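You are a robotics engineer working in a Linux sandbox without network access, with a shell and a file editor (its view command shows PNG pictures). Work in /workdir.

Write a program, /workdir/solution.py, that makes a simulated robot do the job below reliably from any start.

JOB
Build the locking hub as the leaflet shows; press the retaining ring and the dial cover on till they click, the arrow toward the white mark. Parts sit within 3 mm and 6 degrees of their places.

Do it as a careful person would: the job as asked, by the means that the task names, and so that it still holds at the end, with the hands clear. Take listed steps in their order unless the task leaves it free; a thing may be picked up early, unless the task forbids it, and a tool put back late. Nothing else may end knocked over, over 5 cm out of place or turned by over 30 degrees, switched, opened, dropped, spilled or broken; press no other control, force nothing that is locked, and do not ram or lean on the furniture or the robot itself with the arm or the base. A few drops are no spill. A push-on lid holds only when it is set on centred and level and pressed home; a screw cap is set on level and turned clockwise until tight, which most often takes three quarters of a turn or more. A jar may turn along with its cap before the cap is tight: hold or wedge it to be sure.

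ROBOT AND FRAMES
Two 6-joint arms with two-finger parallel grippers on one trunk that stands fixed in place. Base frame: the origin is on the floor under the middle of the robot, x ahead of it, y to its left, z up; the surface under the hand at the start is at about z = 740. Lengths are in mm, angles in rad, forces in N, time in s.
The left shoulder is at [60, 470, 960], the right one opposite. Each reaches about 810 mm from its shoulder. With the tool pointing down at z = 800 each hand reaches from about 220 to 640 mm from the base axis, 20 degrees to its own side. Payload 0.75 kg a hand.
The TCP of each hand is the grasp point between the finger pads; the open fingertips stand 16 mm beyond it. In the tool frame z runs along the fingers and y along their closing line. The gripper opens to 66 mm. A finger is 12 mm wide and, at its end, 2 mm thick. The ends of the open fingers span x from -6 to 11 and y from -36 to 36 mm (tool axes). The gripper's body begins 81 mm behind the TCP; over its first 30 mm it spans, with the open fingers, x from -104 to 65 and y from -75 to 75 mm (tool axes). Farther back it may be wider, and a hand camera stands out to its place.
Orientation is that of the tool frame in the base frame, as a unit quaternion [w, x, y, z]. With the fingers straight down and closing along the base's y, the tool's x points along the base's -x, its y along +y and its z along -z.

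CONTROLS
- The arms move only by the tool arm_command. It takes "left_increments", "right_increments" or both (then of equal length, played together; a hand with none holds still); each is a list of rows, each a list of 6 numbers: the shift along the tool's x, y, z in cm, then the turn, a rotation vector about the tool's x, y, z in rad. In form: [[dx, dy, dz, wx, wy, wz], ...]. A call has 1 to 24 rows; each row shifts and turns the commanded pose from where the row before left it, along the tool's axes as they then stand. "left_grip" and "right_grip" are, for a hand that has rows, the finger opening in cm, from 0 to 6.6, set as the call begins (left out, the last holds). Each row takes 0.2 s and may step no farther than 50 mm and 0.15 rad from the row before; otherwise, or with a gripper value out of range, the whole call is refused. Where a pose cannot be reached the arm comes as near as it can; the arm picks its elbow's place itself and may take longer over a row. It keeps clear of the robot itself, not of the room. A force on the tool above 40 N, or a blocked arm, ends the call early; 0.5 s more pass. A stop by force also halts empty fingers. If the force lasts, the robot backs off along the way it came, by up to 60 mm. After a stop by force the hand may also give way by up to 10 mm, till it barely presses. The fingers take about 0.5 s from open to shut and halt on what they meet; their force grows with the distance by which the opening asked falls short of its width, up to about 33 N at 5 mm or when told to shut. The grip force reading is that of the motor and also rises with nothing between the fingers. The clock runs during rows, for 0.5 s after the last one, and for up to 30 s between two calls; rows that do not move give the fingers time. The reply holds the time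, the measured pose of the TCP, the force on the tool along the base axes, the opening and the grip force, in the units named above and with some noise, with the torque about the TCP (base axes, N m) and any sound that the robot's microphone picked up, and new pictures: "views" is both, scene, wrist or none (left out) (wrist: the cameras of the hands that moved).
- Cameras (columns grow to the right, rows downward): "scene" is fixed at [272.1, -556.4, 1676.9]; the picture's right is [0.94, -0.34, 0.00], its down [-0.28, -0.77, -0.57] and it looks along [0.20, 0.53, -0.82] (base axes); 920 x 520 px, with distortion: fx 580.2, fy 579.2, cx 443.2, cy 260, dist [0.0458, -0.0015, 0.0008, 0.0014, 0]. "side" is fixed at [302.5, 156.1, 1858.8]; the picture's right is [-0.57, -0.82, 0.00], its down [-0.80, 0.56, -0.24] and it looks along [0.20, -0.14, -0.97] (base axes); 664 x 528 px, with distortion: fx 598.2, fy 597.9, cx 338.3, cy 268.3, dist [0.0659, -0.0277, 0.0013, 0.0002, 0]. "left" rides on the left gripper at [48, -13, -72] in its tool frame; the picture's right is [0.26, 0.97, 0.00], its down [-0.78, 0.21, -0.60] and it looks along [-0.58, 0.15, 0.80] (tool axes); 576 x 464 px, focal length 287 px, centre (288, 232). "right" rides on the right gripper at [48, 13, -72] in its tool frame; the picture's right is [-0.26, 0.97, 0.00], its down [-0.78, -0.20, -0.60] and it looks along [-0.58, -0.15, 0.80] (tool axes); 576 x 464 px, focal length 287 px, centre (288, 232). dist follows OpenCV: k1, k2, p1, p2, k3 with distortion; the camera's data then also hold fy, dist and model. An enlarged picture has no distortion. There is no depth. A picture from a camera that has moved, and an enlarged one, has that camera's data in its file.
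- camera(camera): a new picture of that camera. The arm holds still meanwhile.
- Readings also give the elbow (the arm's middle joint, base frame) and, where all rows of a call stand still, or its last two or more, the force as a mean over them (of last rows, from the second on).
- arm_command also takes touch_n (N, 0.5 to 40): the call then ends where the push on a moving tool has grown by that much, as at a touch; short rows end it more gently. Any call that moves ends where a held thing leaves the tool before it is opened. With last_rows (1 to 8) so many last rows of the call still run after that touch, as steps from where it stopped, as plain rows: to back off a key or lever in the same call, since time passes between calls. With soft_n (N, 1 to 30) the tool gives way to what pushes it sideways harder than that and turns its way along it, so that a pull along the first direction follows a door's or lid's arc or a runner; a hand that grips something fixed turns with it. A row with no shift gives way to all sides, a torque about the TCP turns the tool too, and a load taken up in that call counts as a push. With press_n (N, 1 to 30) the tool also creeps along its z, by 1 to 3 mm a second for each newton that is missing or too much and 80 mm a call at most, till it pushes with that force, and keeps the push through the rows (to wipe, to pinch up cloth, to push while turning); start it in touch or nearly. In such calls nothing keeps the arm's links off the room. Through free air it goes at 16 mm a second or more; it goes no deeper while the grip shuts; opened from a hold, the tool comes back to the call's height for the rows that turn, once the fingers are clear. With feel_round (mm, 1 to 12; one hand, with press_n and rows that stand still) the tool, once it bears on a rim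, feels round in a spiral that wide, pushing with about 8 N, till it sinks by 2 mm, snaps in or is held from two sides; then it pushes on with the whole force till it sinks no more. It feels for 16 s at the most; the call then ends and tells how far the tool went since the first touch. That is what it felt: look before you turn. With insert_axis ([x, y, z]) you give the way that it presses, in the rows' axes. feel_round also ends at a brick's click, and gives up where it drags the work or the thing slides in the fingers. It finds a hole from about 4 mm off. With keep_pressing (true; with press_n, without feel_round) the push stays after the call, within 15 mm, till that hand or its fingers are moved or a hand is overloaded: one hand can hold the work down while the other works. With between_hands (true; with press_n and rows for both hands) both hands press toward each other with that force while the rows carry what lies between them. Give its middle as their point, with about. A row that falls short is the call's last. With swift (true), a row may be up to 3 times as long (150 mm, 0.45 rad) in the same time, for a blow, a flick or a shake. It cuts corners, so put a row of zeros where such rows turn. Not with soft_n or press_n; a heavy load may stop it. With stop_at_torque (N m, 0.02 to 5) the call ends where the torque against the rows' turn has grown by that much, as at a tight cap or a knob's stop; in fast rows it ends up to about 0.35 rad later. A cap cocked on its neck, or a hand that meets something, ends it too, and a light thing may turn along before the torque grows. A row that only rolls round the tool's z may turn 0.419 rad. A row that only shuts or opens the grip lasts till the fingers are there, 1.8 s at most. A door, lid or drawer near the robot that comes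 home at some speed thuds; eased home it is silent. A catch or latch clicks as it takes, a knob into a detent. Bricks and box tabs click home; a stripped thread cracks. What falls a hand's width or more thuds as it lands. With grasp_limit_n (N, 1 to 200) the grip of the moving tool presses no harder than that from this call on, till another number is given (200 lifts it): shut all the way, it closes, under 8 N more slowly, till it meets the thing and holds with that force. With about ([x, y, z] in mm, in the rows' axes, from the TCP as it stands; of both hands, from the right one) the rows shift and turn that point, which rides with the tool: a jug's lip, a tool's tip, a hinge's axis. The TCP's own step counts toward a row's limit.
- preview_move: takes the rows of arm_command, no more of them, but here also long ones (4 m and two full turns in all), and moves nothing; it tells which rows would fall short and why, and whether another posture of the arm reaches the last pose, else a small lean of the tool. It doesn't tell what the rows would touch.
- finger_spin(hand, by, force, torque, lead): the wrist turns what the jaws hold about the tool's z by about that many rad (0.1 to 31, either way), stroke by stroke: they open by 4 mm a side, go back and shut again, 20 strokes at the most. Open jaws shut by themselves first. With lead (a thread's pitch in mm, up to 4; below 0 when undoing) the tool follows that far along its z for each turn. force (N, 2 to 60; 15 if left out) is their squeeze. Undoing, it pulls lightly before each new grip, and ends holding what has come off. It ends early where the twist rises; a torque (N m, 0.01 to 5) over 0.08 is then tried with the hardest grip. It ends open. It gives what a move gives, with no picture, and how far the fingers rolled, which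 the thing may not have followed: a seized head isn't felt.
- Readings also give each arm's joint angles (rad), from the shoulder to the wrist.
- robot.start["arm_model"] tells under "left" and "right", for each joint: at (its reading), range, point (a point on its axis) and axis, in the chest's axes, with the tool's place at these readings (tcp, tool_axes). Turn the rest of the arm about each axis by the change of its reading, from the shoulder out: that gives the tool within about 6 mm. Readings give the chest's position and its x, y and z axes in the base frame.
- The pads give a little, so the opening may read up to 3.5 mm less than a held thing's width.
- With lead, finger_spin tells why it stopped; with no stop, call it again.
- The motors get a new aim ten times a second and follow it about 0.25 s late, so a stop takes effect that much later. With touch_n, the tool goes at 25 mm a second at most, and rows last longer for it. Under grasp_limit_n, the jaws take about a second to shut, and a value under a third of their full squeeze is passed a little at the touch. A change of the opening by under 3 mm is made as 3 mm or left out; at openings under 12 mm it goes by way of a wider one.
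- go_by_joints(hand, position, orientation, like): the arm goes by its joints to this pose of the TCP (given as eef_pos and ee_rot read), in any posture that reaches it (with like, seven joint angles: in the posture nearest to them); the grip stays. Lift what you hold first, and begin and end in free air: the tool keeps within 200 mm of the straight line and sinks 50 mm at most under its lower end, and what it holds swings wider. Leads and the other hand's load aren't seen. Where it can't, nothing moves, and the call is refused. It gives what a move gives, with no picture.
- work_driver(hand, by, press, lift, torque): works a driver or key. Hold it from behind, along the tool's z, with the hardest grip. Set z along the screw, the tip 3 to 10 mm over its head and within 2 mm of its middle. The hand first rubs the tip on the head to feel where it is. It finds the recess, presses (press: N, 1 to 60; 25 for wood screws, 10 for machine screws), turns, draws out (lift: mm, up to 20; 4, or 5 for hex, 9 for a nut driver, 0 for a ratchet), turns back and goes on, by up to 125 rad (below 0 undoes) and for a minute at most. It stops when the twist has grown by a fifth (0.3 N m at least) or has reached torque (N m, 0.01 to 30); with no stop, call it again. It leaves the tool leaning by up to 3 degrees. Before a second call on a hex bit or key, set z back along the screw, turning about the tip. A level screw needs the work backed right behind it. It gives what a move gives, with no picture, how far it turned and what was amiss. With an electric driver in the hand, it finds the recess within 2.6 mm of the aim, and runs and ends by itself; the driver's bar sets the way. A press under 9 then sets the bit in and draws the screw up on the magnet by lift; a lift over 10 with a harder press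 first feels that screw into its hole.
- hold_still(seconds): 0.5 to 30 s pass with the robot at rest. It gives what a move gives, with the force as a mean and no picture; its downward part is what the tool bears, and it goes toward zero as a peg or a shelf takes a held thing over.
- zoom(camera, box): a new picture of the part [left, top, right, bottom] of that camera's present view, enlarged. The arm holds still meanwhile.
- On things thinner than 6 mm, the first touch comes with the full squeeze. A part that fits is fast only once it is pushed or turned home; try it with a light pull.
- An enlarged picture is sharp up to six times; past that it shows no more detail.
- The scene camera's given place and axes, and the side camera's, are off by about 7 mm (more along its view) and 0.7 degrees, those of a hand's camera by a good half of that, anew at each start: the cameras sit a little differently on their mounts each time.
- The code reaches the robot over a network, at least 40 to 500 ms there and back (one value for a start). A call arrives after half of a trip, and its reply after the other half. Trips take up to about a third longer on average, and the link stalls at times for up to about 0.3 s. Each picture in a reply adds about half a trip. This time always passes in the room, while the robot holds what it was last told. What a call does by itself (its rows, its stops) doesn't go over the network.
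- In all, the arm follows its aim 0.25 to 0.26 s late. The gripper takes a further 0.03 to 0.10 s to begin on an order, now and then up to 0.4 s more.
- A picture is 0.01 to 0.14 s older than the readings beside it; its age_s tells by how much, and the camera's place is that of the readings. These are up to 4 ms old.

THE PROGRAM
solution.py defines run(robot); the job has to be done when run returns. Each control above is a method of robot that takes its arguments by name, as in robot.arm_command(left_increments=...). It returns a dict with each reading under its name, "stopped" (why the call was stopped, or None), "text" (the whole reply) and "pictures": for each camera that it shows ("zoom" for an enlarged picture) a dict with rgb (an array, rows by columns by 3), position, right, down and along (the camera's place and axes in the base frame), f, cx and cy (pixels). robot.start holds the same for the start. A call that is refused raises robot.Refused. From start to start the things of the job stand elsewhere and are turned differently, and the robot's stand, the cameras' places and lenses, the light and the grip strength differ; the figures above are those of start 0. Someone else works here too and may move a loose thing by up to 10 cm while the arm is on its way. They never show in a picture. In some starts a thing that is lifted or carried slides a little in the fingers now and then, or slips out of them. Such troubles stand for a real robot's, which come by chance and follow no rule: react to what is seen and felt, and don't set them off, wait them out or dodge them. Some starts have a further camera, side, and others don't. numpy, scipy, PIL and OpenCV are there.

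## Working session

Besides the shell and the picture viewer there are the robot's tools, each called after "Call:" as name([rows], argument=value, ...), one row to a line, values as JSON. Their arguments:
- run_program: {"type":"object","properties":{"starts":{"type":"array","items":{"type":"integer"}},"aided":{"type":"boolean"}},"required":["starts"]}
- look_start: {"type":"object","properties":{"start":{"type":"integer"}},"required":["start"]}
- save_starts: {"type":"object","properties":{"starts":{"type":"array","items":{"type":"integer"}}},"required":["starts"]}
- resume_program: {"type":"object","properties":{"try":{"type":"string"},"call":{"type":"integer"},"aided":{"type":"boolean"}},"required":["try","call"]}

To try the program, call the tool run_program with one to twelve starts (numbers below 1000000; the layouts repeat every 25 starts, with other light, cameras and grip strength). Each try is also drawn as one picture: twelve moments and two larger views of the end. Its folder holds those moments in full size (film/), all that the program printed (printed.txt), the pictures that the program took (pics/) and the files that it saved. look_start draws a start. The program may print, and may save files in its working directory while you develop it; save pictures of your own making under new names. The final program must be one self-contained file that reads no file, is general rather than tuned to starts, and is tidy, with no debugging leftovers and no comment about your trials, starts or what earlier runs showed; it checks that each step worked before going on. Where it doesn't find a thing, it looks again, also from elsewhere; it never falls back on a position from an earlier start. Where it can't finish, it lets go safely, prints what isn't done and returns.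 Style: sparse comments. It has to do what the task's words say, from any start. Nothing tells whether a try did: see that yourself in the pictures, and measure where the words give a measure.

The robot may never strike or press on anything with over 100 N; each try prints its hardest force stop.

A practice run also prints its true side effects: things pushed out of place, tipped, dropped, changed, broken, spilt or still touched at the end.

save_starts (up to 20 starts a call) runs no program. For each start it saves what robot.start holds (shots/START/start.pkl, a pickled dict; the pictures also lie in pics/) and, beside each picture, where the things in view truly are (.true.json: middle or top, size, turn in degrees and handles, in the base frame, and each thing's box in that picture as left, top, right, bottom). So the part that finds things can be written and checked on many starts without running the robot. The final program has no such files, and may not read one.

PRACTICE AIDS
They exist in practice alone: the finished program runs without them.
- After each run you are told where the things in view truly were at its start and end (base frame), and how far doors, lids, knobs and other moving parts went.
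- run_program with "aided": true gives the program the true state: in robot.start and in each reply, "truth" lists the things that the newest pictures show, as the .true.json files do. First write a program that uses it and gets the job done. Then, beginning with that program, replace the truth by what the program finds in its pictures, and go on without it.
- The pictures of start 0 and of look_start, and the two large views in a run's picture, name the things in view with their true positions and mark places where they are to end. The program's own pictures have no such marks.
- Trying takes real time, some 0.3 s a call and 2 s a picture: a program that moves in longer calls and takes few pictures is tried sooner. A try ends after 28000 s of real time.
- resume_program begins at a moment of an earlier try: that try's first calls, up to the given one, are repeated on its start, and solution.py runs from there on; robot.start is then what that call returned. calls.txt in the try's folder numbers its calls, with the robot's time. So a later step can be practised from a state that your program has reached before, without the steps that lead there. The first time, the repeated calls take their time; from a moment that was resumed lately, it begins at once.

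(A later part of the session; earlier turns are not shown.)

View /workdir/pics/m.png

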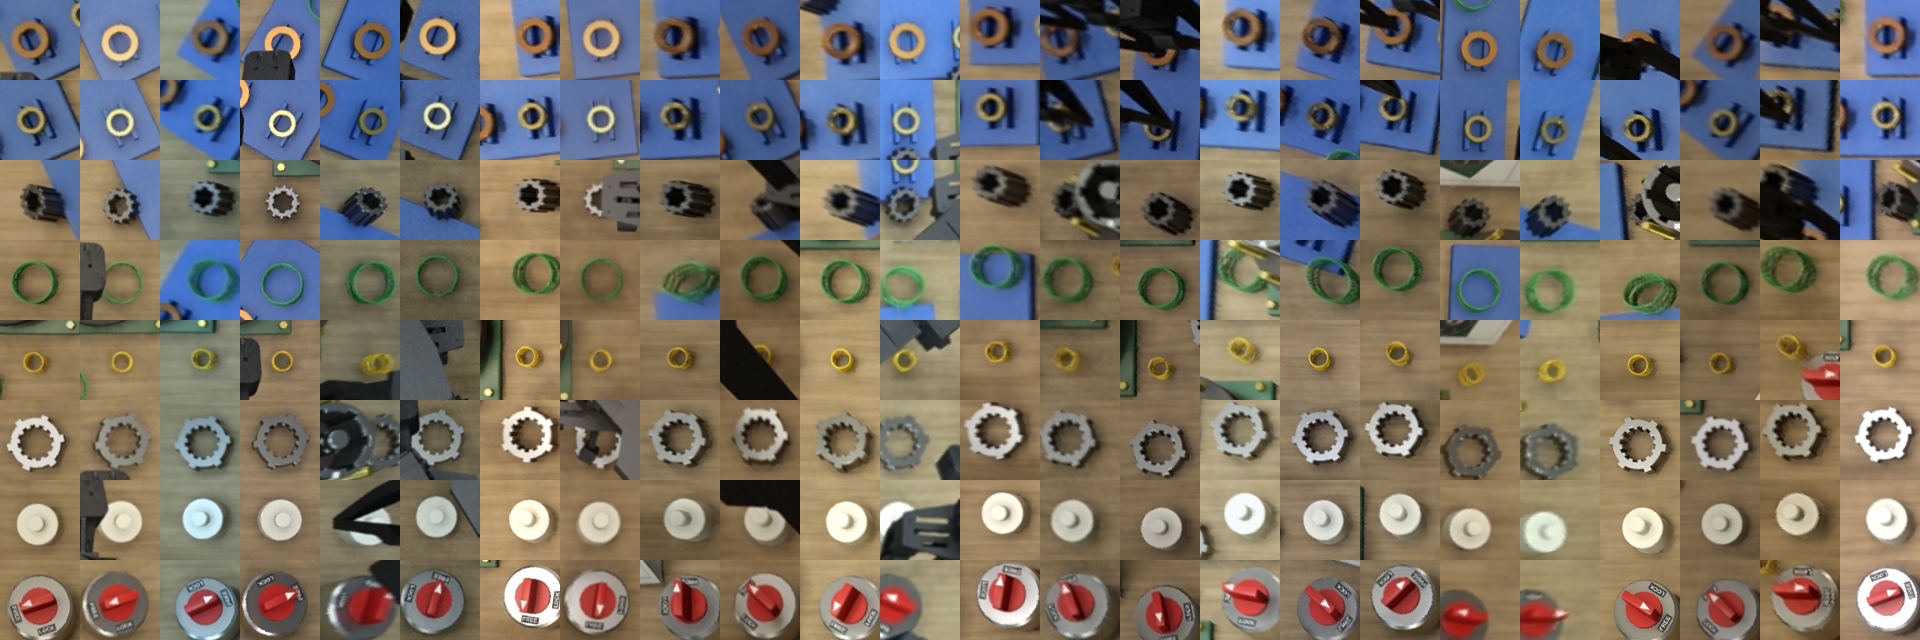

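```bash
cd /workdir; ls; ls dev; cat dev/base1.py; cat dev/util.py
```

```text
dev
pics
runs
shots
solution.py
start0
a1.py
a2.py
a3.py
a4.py
base0.py
base1.py
c1.py
e2.py
e3.py
m1.py
m2.py
m3.py
m4.py
m5.py
mont.py
util.py
x21.npy
x31.npy
x68.npy
x79.npy
x89.npy
x98.npy
xC.npy
import numpy as np, cv2, pickle
from scipy.spatial.transform import Rotation as Rot
np.set_printoptions(precision=2,suppress=True,linewidth=170)
def quat(q): return Rot.from_quat([q[1],q[2],q[3],q[0]]).as_matrix()
def rv(w): return cv2.Rodrigues(np.asarray(w,float))[0]
def vr(R): return Rot.from_matrix(R).as_rotvec()
def T(R,p):
    M=np.eye(4);M[:3,:3]=R;M[:3,3]=p;return M
LOG=[]
TOOL=np.array([[0,0,1],[0,1,0],[-1,0,0.]])
class Arm:
    def __init__(s,robot,h,start=None):
        s.r=robot;s.h=h;s.last=start or robot.start
        m=s.last['arm_model'][h]; pt=np.array(m['point'])+s.last['chest position']
        s.sh=pt[1]; s.a=np.linalg.norm(pt[3]-pt[1]); s.b=np.linalg.norm(pt[5]-pt[3]); s.c=np.linalg.norm(np.array(m['tcp'])-m['point'][5])
        s.qc=s.q()
    def fk(s,q,jac=False):
        R=np.eye(3);p=s.sh;A=[];P=[]
        for k,x,l in zip((2,1,1,0,1,0),q,(0,s.a,s.b,0,s.c,0)):
            A.append(R[:,k]);P.append(p);R=R@rv(np.eye(3)[k]*x);p=p+l*R[:,0]
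        M=T(R@TOOL,p)
        if not jac: return M
        A=np.array(A);return M,np.vstack([np.cross(A,p-np.array(P)).T,A.T])
    def ik(s,G):
        d=G[:3,3]-s.c*G[:3,2]-s.sh; r=np.hypot(d[0],d[1])
        bend=np.arccos((d@d-s.a**2-s.b**2)/(2*s.a*s.b))
        q=[np.arctan2(d[1],d[0]),-np.arctan2(d[2],r)-np.arctan2(s.b*np.sin(bend),s.a+s.b*np.cos(bend)),bend]
        W=(rv([0,0,q[0]])@rv([0,q[1]+bend,0])).T@G[:3,:3]@TOOL.T
        return np.r_[q,np.arctan2(W[1,0],-W[2,0]),np.arccos(W[0,0]),np.arctan2(W[0,1],W[0,2])]
    def read(s): return T(quat(s.last[s.h+'_ee_rot']),s.last[s.h+'_eef_pos'])
    def q(s): return s.ik(s.read())
    def orient(s,p,lean,roll=0,az=0):
        d=np.array(p)-s.sh; a=np.arctan2(d[1],d[0])+np.radians(az)
        return T(rv([0,0,a])@rv([0,-np.radians(lean),0])@np.diag([-1,1,-1.])@rv([0,0,np.radians(roll)]),p)
    def play(s,qs,tag='',**k):
        M=s.fk(s.qc);rows=[]
        for q in qs:
            N=s.fk(q);D=np.linalg.inv(M)@N;rows.append(list(D[:3,3]/10)+list(vr(D[:3,:3])));M=N
        for i in range(0,len(rows),24):
            s.last=s.r.arm_command(**{s.h+'_increments':rows[i:i+24]},**k)
        s.qc=np.array(qs[-1])
        LOG.append(dict(h=s.h,tag=tag,qc=s.qc.copy(),q=s.q(),r={k:v for k,v in s.last.items() if k not in('pictures','truth')}))
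        if s.last['stopped']: print('STOP',s.last['stopped'])
    def goj(s,q,**k):
        n=int(max(1,np.ceil(abs(q-s.qc).sum()/0.12),np.ceil(abs(q-s.qc)[:3].sum()/0.06)))
        s.play([s.qc+(q-s.qc)*i/n for i in range(1,n+1)],**k)
    def go(s,G,**k): s.goj(s.ik(G),**k)
import numpy as np, cv2, json, pickle, glob
def loadpic(path):
    p=json.load(open(path.replace('.png','.json')))
    p['rgb']=cv2.imread(path)[:,:,::-1].copy()
    return p
def proj(p,X):
    X=np.asarray(X,float)
    R=np.array([p['right'],p['down'],p['along']],float)
    c=(X-np.array(p['position']))@R.T
    x,y=c[...,0]/c[...,2],c[...,1]/c[...,2]
    if p.get('dist') is not None:
        k1,k2,p1,p2,k3=p['dist']; r2=x*x+y*y; g=1+k1*r2+k2*r2*r2+k3*r2**3
        x,y=x*g+2*p1*x*y+p2*(r2+2*x*x),y*g+p1*(r2+2*y*y)+2*p2*x*y
    return np.stack([p['f']*x+p['cx'],p.get('fy',p['f'])*y+p['cy']],-1)
def ortho(p,z,x0,x1,y0,y1,s):
    xs=np.arange(x1,x0,-s); ys=np.arange(y1,y0,-s)
    X=np.stack(np.broadcast_arrays(xs[:,None],ys[None,:],z),-1)
    uv=proj(p,X).astype(np.float32)
    return cv2.remap(p['rgb'],uv[...,0],uv[...,1],cv2.INTER_LINEAR)
def truth(s):
    th={}
    for f in glob.glob(f'/workdir/shots/{s}/pics/*.true.json'):
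        for t in json.load(open(f))['things']: th[t['name']]=t
    return th
def start(s): return pickle.load(open(f'/workdir/shots/{s}/start.pkl','rb'))
```

```bash
cd /workdir; cat dev/m1.py; cat dev/m4.py; cat dev/m5.py; cat dev/base0.py
```

```text
from util import *
from scipy.optimize import least_squares
from scipy.spatial.transform import Rotation as Rot
from scipy.ndimage import map_coordinates, gaussian_filter
np.set_printoptions(precision=2,suppress=True,linewidth=150)
def circ(r,z,n=96,c=(0,0)):
    a=np.arange(n)*2*np.pi/n
    return np.c_[c[0]+r*np.cos(a),c[1]+r*np.sin(a),np.full(n,z)],np.c_[-np.sin(a),np.cos(a),0*a]
def cog(r0,r1,w,n,z,ph=0):
    P=[];D=[]
    for k in range(n):
        a=ph+2*np.pi*k/n; R=np.array([[np.cos(a),-np.sin(a),0],[np.sin(a),np.cos(a),0],[0,0,1]])
        h=np.arcsin(w/2/r0); x0=r0*np.cos(h)
        p=[[r1,y*w,z] for y in(-.25,0,.25)]+[[x0+(r1-x0)*t,s*w/2,z] for s in(-1,1) for t in(.3,.5,.7)]
        d=[[0,1,0]]*3+[[1,0,0]]*6
        m=48//n
        for t in (np.arange(m)+.7)/(m+.4):
            b=h+(2*np.pi/n-2*h)*t; p.append([r0*np.cos(b),r0*np.sin(b),z]); d.append([-np.sin(b),np.cos(b),0])
        P.append(np.array(p)@R.T);D.append(np.array(d)@R.T)
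    return np.vstack(P),np.vstack(D)
def cat(*e): return np.vstack([a[0] for a in e]),np.vstack([a[1] for a in e])
def pose(x): return Rot.from_rotvec([x[3],x[4],0]).as_matrix()@Rot.from_rotvec([0,0,x[5]]).as_matrix(),x[:3]
def pts(pic,model,x):
    P,D=model(x[6:]);R,t=pose(x)
    uv=proj(pic,P@R.T+t);tv=proj(pic,(P+.1*D)@R.T+t)-uv;tv/=np.linalg.norm(tv,axis=1)[:,None]
    return uv,tv[:,::-1]*[1,-1]
def fit(pic,model,x,free,ranges):
    im=pic['rgb'].astype(np.float32)
    for L in ranges:
        s=gaussian_filter(im,(max(.6,L/8),max(.6,L/8),0))
        uv,n=pts(pic,model,x);o=np.linspace(-L,L,41)
        S=uv[:,None]+o[None,:,None]*n[:,None]
        pr=np.stack([map_coordinates(s[...,c],[S[...,1]-.5,S[...,0]-.5],order=1,mode='nearest') for c in range(3)],-1)
        g=np.linalg.norm(np.gradient(pr,axis=1),axis=2)/(o[1]-o[0])
        k=(g*np.exp(-(o/L)**2)).argmax(1); w=np.sqrt(np.minimum(g[np.arange(len(k)),k],10)/10); tg=uv+o[k][:,None]*n
        def res(y):
            z=x.copy();z[free]=y
            return np.r_[w*((pts(pic,model,z)[0]-tg)*n).sum(1),1e-2*(y-x[free])]
        r=least_squares(res,x[free],loss='cauchy',f_scale=max(.4,L/8));x=x.copy();x[free]=r.x
    return x,np.median(abs(r.fun))
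def from_ellipse(pic,pp,r,z0):
    e=cv2.fitEllipse(np.array(pp,np.float32)) if len(pp)>=5 else None
    R=np.array([pic['right'],pic['down'],pic['along']]);pp=np.array(pp,float)
    rays=np.c_[(pp-[pic['cx'],pic['cy']])/pic['f'],np.ones(len(pp))]@R
    C=np.array(pic['position'])
    def res(x):
        Rm,t=pose(np.r_[x,0]);n=Rm[:,2];X=C+rays*(((t-C)@n)/(rays@n))[:,None]
        return np.r_[np.linalg.norm(X-t,axis=1)-r,x[3:]*.5]
    X=C+rays*((z0-C[2])/rays[:,2])[:,None]
    return np.r_[least_squares(res,np.r_[X.mean(0),0,0]).x,0]
def rect(pic,x,half,s=0.12,z=0):
    R,t=pose(x);g=np.arange(-half,half,s)
    X=np.stack(np.broadcast_arrays(g[None,:],-g[:,None],z),-1)@R.T+t
    uv=(proj(pic,X)-.5).astype(np.float32)
    return cv2.remap(pic['rgb'],uv[...,0],uv[...,1],cv2.INTER_CUBIC)
def draw(pic,model,x,k=1.4):
    im=cv2.resize(pic['rgb'][:,:,::-1],None,fx=k,fy=k,interpolation=cv2.INTER_CUBIC)
    for u in pts(pic,model,x)[0]: cv2.circle(im,tuple(((u*k-.5)*16).astype(int)),12,(255,0,255),-1,cv2.LINE_AA,4)
    return im
def Z(n): return loadpic(f'/workdir/runs/006_start0/pics/{n:03d}_zoom.png')
def mp(pp,col,row): return (np.array(pp,float)-[471*col,380*row])*464/380
def yawscan(pic,model,x,per):
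    g=cv2.GaussianBlur(pic['rgb'].astype(np.float32),(0,0),2);best=(-1,0)
    for a in np.linspace(0,per,40):
        y=x.copy();y[5]=a;uv,n=pts(pic,model,y)
        f=lambda u:np.stack([map_coordinates(g[...,c],[u[:,1],u[:,0]],order=1) for c in range(3)],-1)
        sc=np.sqrt(np.linalg.norm(f(uv+2*n)-f(uv-2*n),axis=1)).mean();best=max(best,(sc,a))
    x=x.copy();x[5]=best[1];return x
if __name__=='__main__':
    out=[]
    jobs=[(21,mp([(232,63),(105,220),(110,160),(235,325),(358,160),(356,240)],0,0),36.5,752,lambda d:cat(cog(d[0],d[1],d[2],6,0),cog(d[3],d[4],d[5],12,0)),[36.5,42.2,11.2,22.7,27,7],1,6),
     (98,mp([(738,487),(622,600),(720,693),(830,585),(660,512),(790,660)],1,1),21.7,775,lambda d:cat(cog(d[0],d[1],d[2],12,0),cog(d[3],d[4],d[5],6,0)),[21.7,25.2,4.5,13,17,8],1,6),
     (79,mp([(118,190),(232,84),(345,180),(232,291),(150,115)],0,0),27,764,lambda d:cat(circ(d[0],0),circ(d[1],0)),[27,16.7],0,0),
     (89,mp([(1081,198),(1190,113),(1298,193),(1190,280),(1115,137)],2,0),20,765,lambda d:cat(circ(d[0],0),circ(d[1],0)),[20,13.7],0,0),
     (31,mp([(1045,200),(1178,68),(1308,200),(1178,330),(1085,106)],2,0),31,756,lambda d:cat(circ(d[0],0),circ(d[1],10)),[31,11],0,0),
     (68,mp([(1022,1000),(1190,890),(1362,975),(1190,1091),(1080,918),(1300,1062)],2,2),50,815,lambda d:cat(circ(d[0],0),cog(d[1],d[2],d[3],6,0)),[50,38,44,13.5],0,6)]
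    for n,pp,r,z,model,d,fix,sym in jobs:
        pic=Z(n);x=np.r_[from_ellipse(pic,pp,r,z),d]
        if sym:x=yawscan(pic,model,x,2*np.pi/sym)
        fr=[0,1,2,3,4]+([5] if sym else [])
        x,e=fit(pic,model,x,fr,[8,6]);x,e=fit(pic,model,x,fr+[6+i for i in range(len(d)) if i!=fix],[8,6,4,3,2,2])
        print(n,x[:3],np.degrees(x[3:6]),x[6:],e);out.append(draw(pic,model,x,1.1));np.save(f'/workdir/dev/x{n}.npy',x)
    cv2.imwrite('/workdir/pics/m.png',np.vstack([np.hstack(out[:3]),np.hstack(out[3:])]))
from m1 import *
def finger(d):
    xf,xn,sf,sn,th,sy,w=d;P=[];D=[]
    for s in(-1,1):
        for t in np.linspace(1.,26,16):
            P+= [[xf-sf*t,s*w/2,16-t],[xn+sn*t,s*(w/2+th+sy*t),16-t]];D+=[[-sf,0,-1],[sn,s*sy,-1]]
        for t in np.linspace(.15,.85,16): P.append([xf+(xn-xf)*t,s*w/2,16]);D.append([1,0,0])
    return np.array(P),np.array(D)
def toolpic(st,h):
    p=dict(st['pictures'][h]);sg=1 if h=='right' else -1
    p.update(position=np.array([48,13*sg,-72.]),right=np.array([-.2562*sg,.9666,0]),down=np.array([-.7752,-.2053*sg,-.5974]),along=np.array([-.5774,-.153*sg,.802]));return p
res=[];out=[];pics=[]
d0=np.array([-3,7,.17,.24,2,.33,66])
for it in range(2):
  res=[];out=[]
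  for s in range(20):
    for h in('right','left'):
      p=toolpic(start(s),h)
      g=p['rgb'].max(2).astype(np.float32);p0=p['rgb'];p['rgb']=np.repeat((np.clip(g,25,75)*3)[...,None],3,2)
      x=np.r_[np.zeros(6),d0]
      x,e=fit(p,finger,x,[0,1,2],[24,16,12,8,5,3,2,2]);x0=x.copy();e0=e;x,e=fit(p,finger,x,[0,1,2,7,8,9,11],[3,2,2]);res.append(np.r_[x,e,x0[:3],e0])
      if s<3: p['rgb']=p0;out.append(draw(p,finger,x0,1.3)[160:420,130:630])
  res=np.array(res);m=np.median(res,0);print(m.round(3).tolist());print(np.median(abs(res-m),0)*1.5);d0=m[6:13]
print(res[:,-4:].T)
cv2.imwrite('../pics/m.png',np.vstack([np.hstack(out[:3]),np.hstack(out[3:])]))
exec(open('m4.py').read().split("res=[];out=[];pics")[0])
def fing2(d):
    P=[];D=[]
    for s,(xf,xn,sf,sn,sy,si) in zip((-1,1),np.reshape(d,(2,6))):
        for t in np.linspace(1.,26,16):
            P+= [[xf-sf*t,s*(33+si*t),16-t],[xn+sn*t,s*(35+sy*t),16-t]];D+=[[-sf,s*si,-1],[sn,s*sy,-1]]
        for t in np.linspace(.15,.85,16): P.append([xf+(xn-xf)*t,s*33,16]);D.append([1,0,0])
    return np.array(P),np.array(D)
d=np.array([-1.1,8.3,.205,.2,.45,0]*2);obs=[]
for s in range(20):
    for h in('right','left'):
        p=toolpic(start(s),h);g=p['rgb'].max(2).astype(np.float32);p['rgb']=np.repeat((np.clip(g,25,75)*3)[...,None],3,2)
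        x=np.r_[np.zeros(6),d];x,e=fit(p,fing2,x,[0,1,2],[24,16,12,8,5,3,2,2]);x0=x[:3].copy()
        if abs(x0).max()>9: continue
        x,e=fit(p,fing2,x,[0,1,2,7,8,9,13,14,15],[3,2,2]);obs.append((p,x0,pts(p,fing2,x)))
def res(v):
    r=[v[12:].reshape(-1,3).mean(0)*20,(v[:12]-d)*.3]
    for i,(p,x0,(uv,n)) in enumerate(obs):
        r.append(((pts(p,fing2,np.r_[v[12+3*i:15+3*i],0,0,0,v[:12]])[0]-uv)*n).sum(1))
    return np.concatenate(r)
r=least_squares(res,np.r_[d,np.concatenate([o[1] for o in obs])],loss='soft_l1',f_scale=.3,max_nfev=12);print(len(obs),r.x[:12].reshape(2,6).round(3).tolist(),np.median(abs(r.fun)),r.x[12:].reshape(-1,3).std(0))
import numpy as np, cv2, pickle
from scipy.spatial.transform import Rotation as Rot
def quat(q): return Rot.from_quat([q[1],q[2],q[3],q[0]]).as_matrix()
def rv(w): return cv2.Rodrigues(np.asarray(w,float))[0]
def vr(R): return Rot.from_matrix(R).as_rotvec()
def T(R,p):
    M=np.eye(4);M[:3,:3]=R;M[:3,3]=p;return M
JI=[0,1,3,4,5,6]
LOG=[]
class Arm:
    def __init__(s,robot,h,start=None):
        s.r=robot;s.h=h;s.last=start or robot.start
        m=s.last['arm_model'][h]; c=np.array(s.last['chest position'])
        s.at=np.array(m['at'])[JI]; s.lim=np.array(m['range'])[JI]
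        s.pt=np.array(m['point'])[JI]+[0,0,960]; s.ax=np.array(m['axis'])[JI]; s.ax/=np.linalg.norm(s.ax,axis=1)[:,None]
        s.home=T(Rot.from_matrix(np.array(m['tool_axes']).T).as_matrix(),np.array(m['tcp'])+[0,0,960])
        s.sh=s.pt[1]; s.qc=s.at.copy()
    def fk(s,q,jac=False):
        M=np.eye(4);A=[];P=[]
        for a,p,d in zip(s.ax,s.pt,q-s.at):
            A.append(M[:3,:3]@a);P.append(M[:3,:3]@p+M[:3,3])
            R=rv(a*d);M=M@T(R,p-R@p)
        M=M@s.home
        if not jac: return M
        A=np.array(A);return M,np.vstack([np.cross(A,M[:3,3]-np.array(P)).T,A.T])
    def ik(s,G,q):
        q=np.array(q,float)
        for i in range(60):
            M,J=s.fk(q,True); e=np.r_[G[:3,3]-M[:3,3],200*vr(G[:3,:3]@M[:3,:3].T)]
            if np.linalg.norm(e)<1e-3: return q
            J[3:]*=200; d=np.linalg.solve(J.T@J+np.eye(6),J.T@e); q+=d/max(1,abs(d).max()/0.3)
        raise Exception('ik')
    def read(s): return T(quat(s.last[s.h+'_ee_rot']),s.last[s.h+'_eef_pos'])
    def q(s): return s.ik(s.read(),np.array(s.last[s.h+'_joint angles'])[JI])
    def orient(s,p,lean,roll=0,az=0):
        d=np.array(p)-s.sh; a=np.arctan2(d[1],d[0])+np.radians(az)
        return T(rv([0,0,a])@rv([0,-np.radians(lean),0])@np.diag([-1,1,-1.])@rv([0,0,np.radians(roll)]),p)
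    def play(s,qs,**k):
        M=s.fk(s.qc);rows=[]
        for q in qs:
            N=s.fk(q);D=np.linalg.inv(M)@N;rows.append(list(D[:3,3]/10)+list(vr(D[:3,:3])));M=N
        for i in range(0,len(rows),24):
            s.last=s.r.arm_command(**{s.h+'_increments':rows[i:i+24]},**k)
        s.qc=np.array(qs[-1])
        LOG.append(dict(h=s.h,qc=s.qc.copy(),q=s.q(),r={k:v for k,v in s.last.items() if k not in('pictures','truth')}))
        if s.last['stopped'] or np.linalg.norm(s.read()[:3,3]-s.fk(s.qc)[:3,3])>45: print('STOP',s.last['stopped'],s.fk(s.qc)[:3,3],s.last['text'])
    def jump(s,G,like=None):
        x,y,z,w=Rot.from_matrix(G[:3,:3]).as_quat()
        k={} if like is None else dict(like=list(np.insert(like,2,0)))
        s.last=s.r.go_by_joints(hand=s.h,position=list(G[:3,3]),orientation=[w,x,y,z],**k)
        s.qc=s.ik(G,np.array(s.last[s.h+'_joint angles'])[JI])
        print('jump',s.last['time_s'],s.last['stopped'],(s.read()-G)[:3,3].round(1),(s.q()-s.qc).round(4),s.qc.round(2),s.last[s.h+'_ft_force'])
    def go(s,G,step=30,**k):
        M=s.fk(s.qc);w=vr(M[:3,:3].T@G[:3,:3])
        n=int(max(1,np.ceil(np.linalg.norm(G[:3,3]-M[:3,3])/step),np.ceil(np.linalg.norm(w)/0.12)))
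        qs=[s.qc]
        for i in range(1,n+1):
            qs.append(s.ik(T(M[:3,:3]@rv(w*i/n),M[:3,3]+(G[:3,3]-M[:3,3])*i/n),qs[-1]))
        s.play(qs[1:],**k)
    def goj(s,q,**k):
        n=int(max(1,np.ceil(abs(q-s.qc).sum()/0.12),np.ceil(abs(q-s.qc)[:3].sum()/0.06)))
        s.play([s.qc+(q-s.qc)*i/n for i in range(1,n+1)],**k)
def project(p,X):
    c=np.array([p['right'],p['down'],p['along']])@(np.array(X)-p['position'])
    return np.array([p['f']*c[0]/c[2]+p['cx'],p['f']*c[1]/c[2]+p['cy']]),c[2]
def zoom_at(robot,cam,p,X,r):
    uv,d=project(p,X);w=p['f']*r/d;H,W=p['rgb'].shape[:2]
    b=[max(0,uv[0]-w*W/H),max(0,uv[1]-w),min(W,uv[0]+w*W/H),min(H,uv[1]+w)]
    return robot.zoom(camera=cam,box=[int(x) for x in b])['pictures']['zoom']
```

View /workdir/start0/pics/000_scene.png

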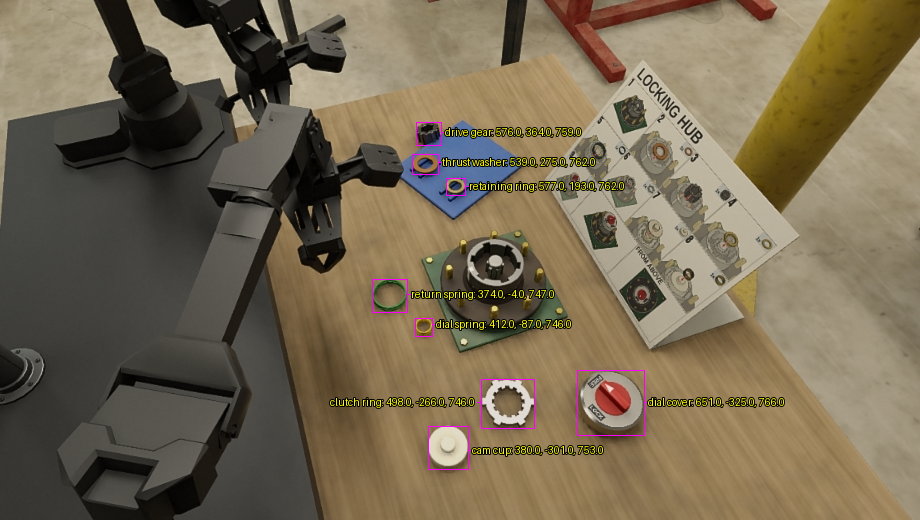

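```bash
cd /workdir; python3 dev/mont.py pics/m.png 3 400 runs/003_start0/pics/{060,111,118,121}_right.png runs/006_start0/pics/{068,072}_zoom.png; python3 dev/mont.py pics/m2.png 4 330 runs/006_start0/pics/{021,026,031,035,040,045,049,054,059,063,079,084,089,093,098,102}_zoom.png; ls runs; cat dev/mont.py
```

```text
002_start0
003_start0
004_start0
005_start0
006_start0
007_start0
007_start1
007_start2
import sys,cv2,numpy as np
# usage: mont.py out cols height files...
out,cols,h=sys.argv[1],int(sys.argv[2]),int(sys.argv[3])
ims=[]
for f in sys.argv[4:]:
    im=cv2.imread(f); im=cv2.resize(im,(int(im.shape[1]*h/im.shape[0]),h),interpolation=cv2.INTER_AREA)
    cv2.putText(im,f.split('/')[-1][:-4],(4,14),0,0.45,(255,0,255),1); ims.append(im)
rows=[np.hstack(ims[i:i+cols]) for i in range(0,len(ims),cols)]
W=max(r.shape[1] for r in rows)
cv2.imwrite(out,np.vstack([np.pad(r,((0,0),(0,W-r.shape[1]),(0,0))) for r in rows]))
```

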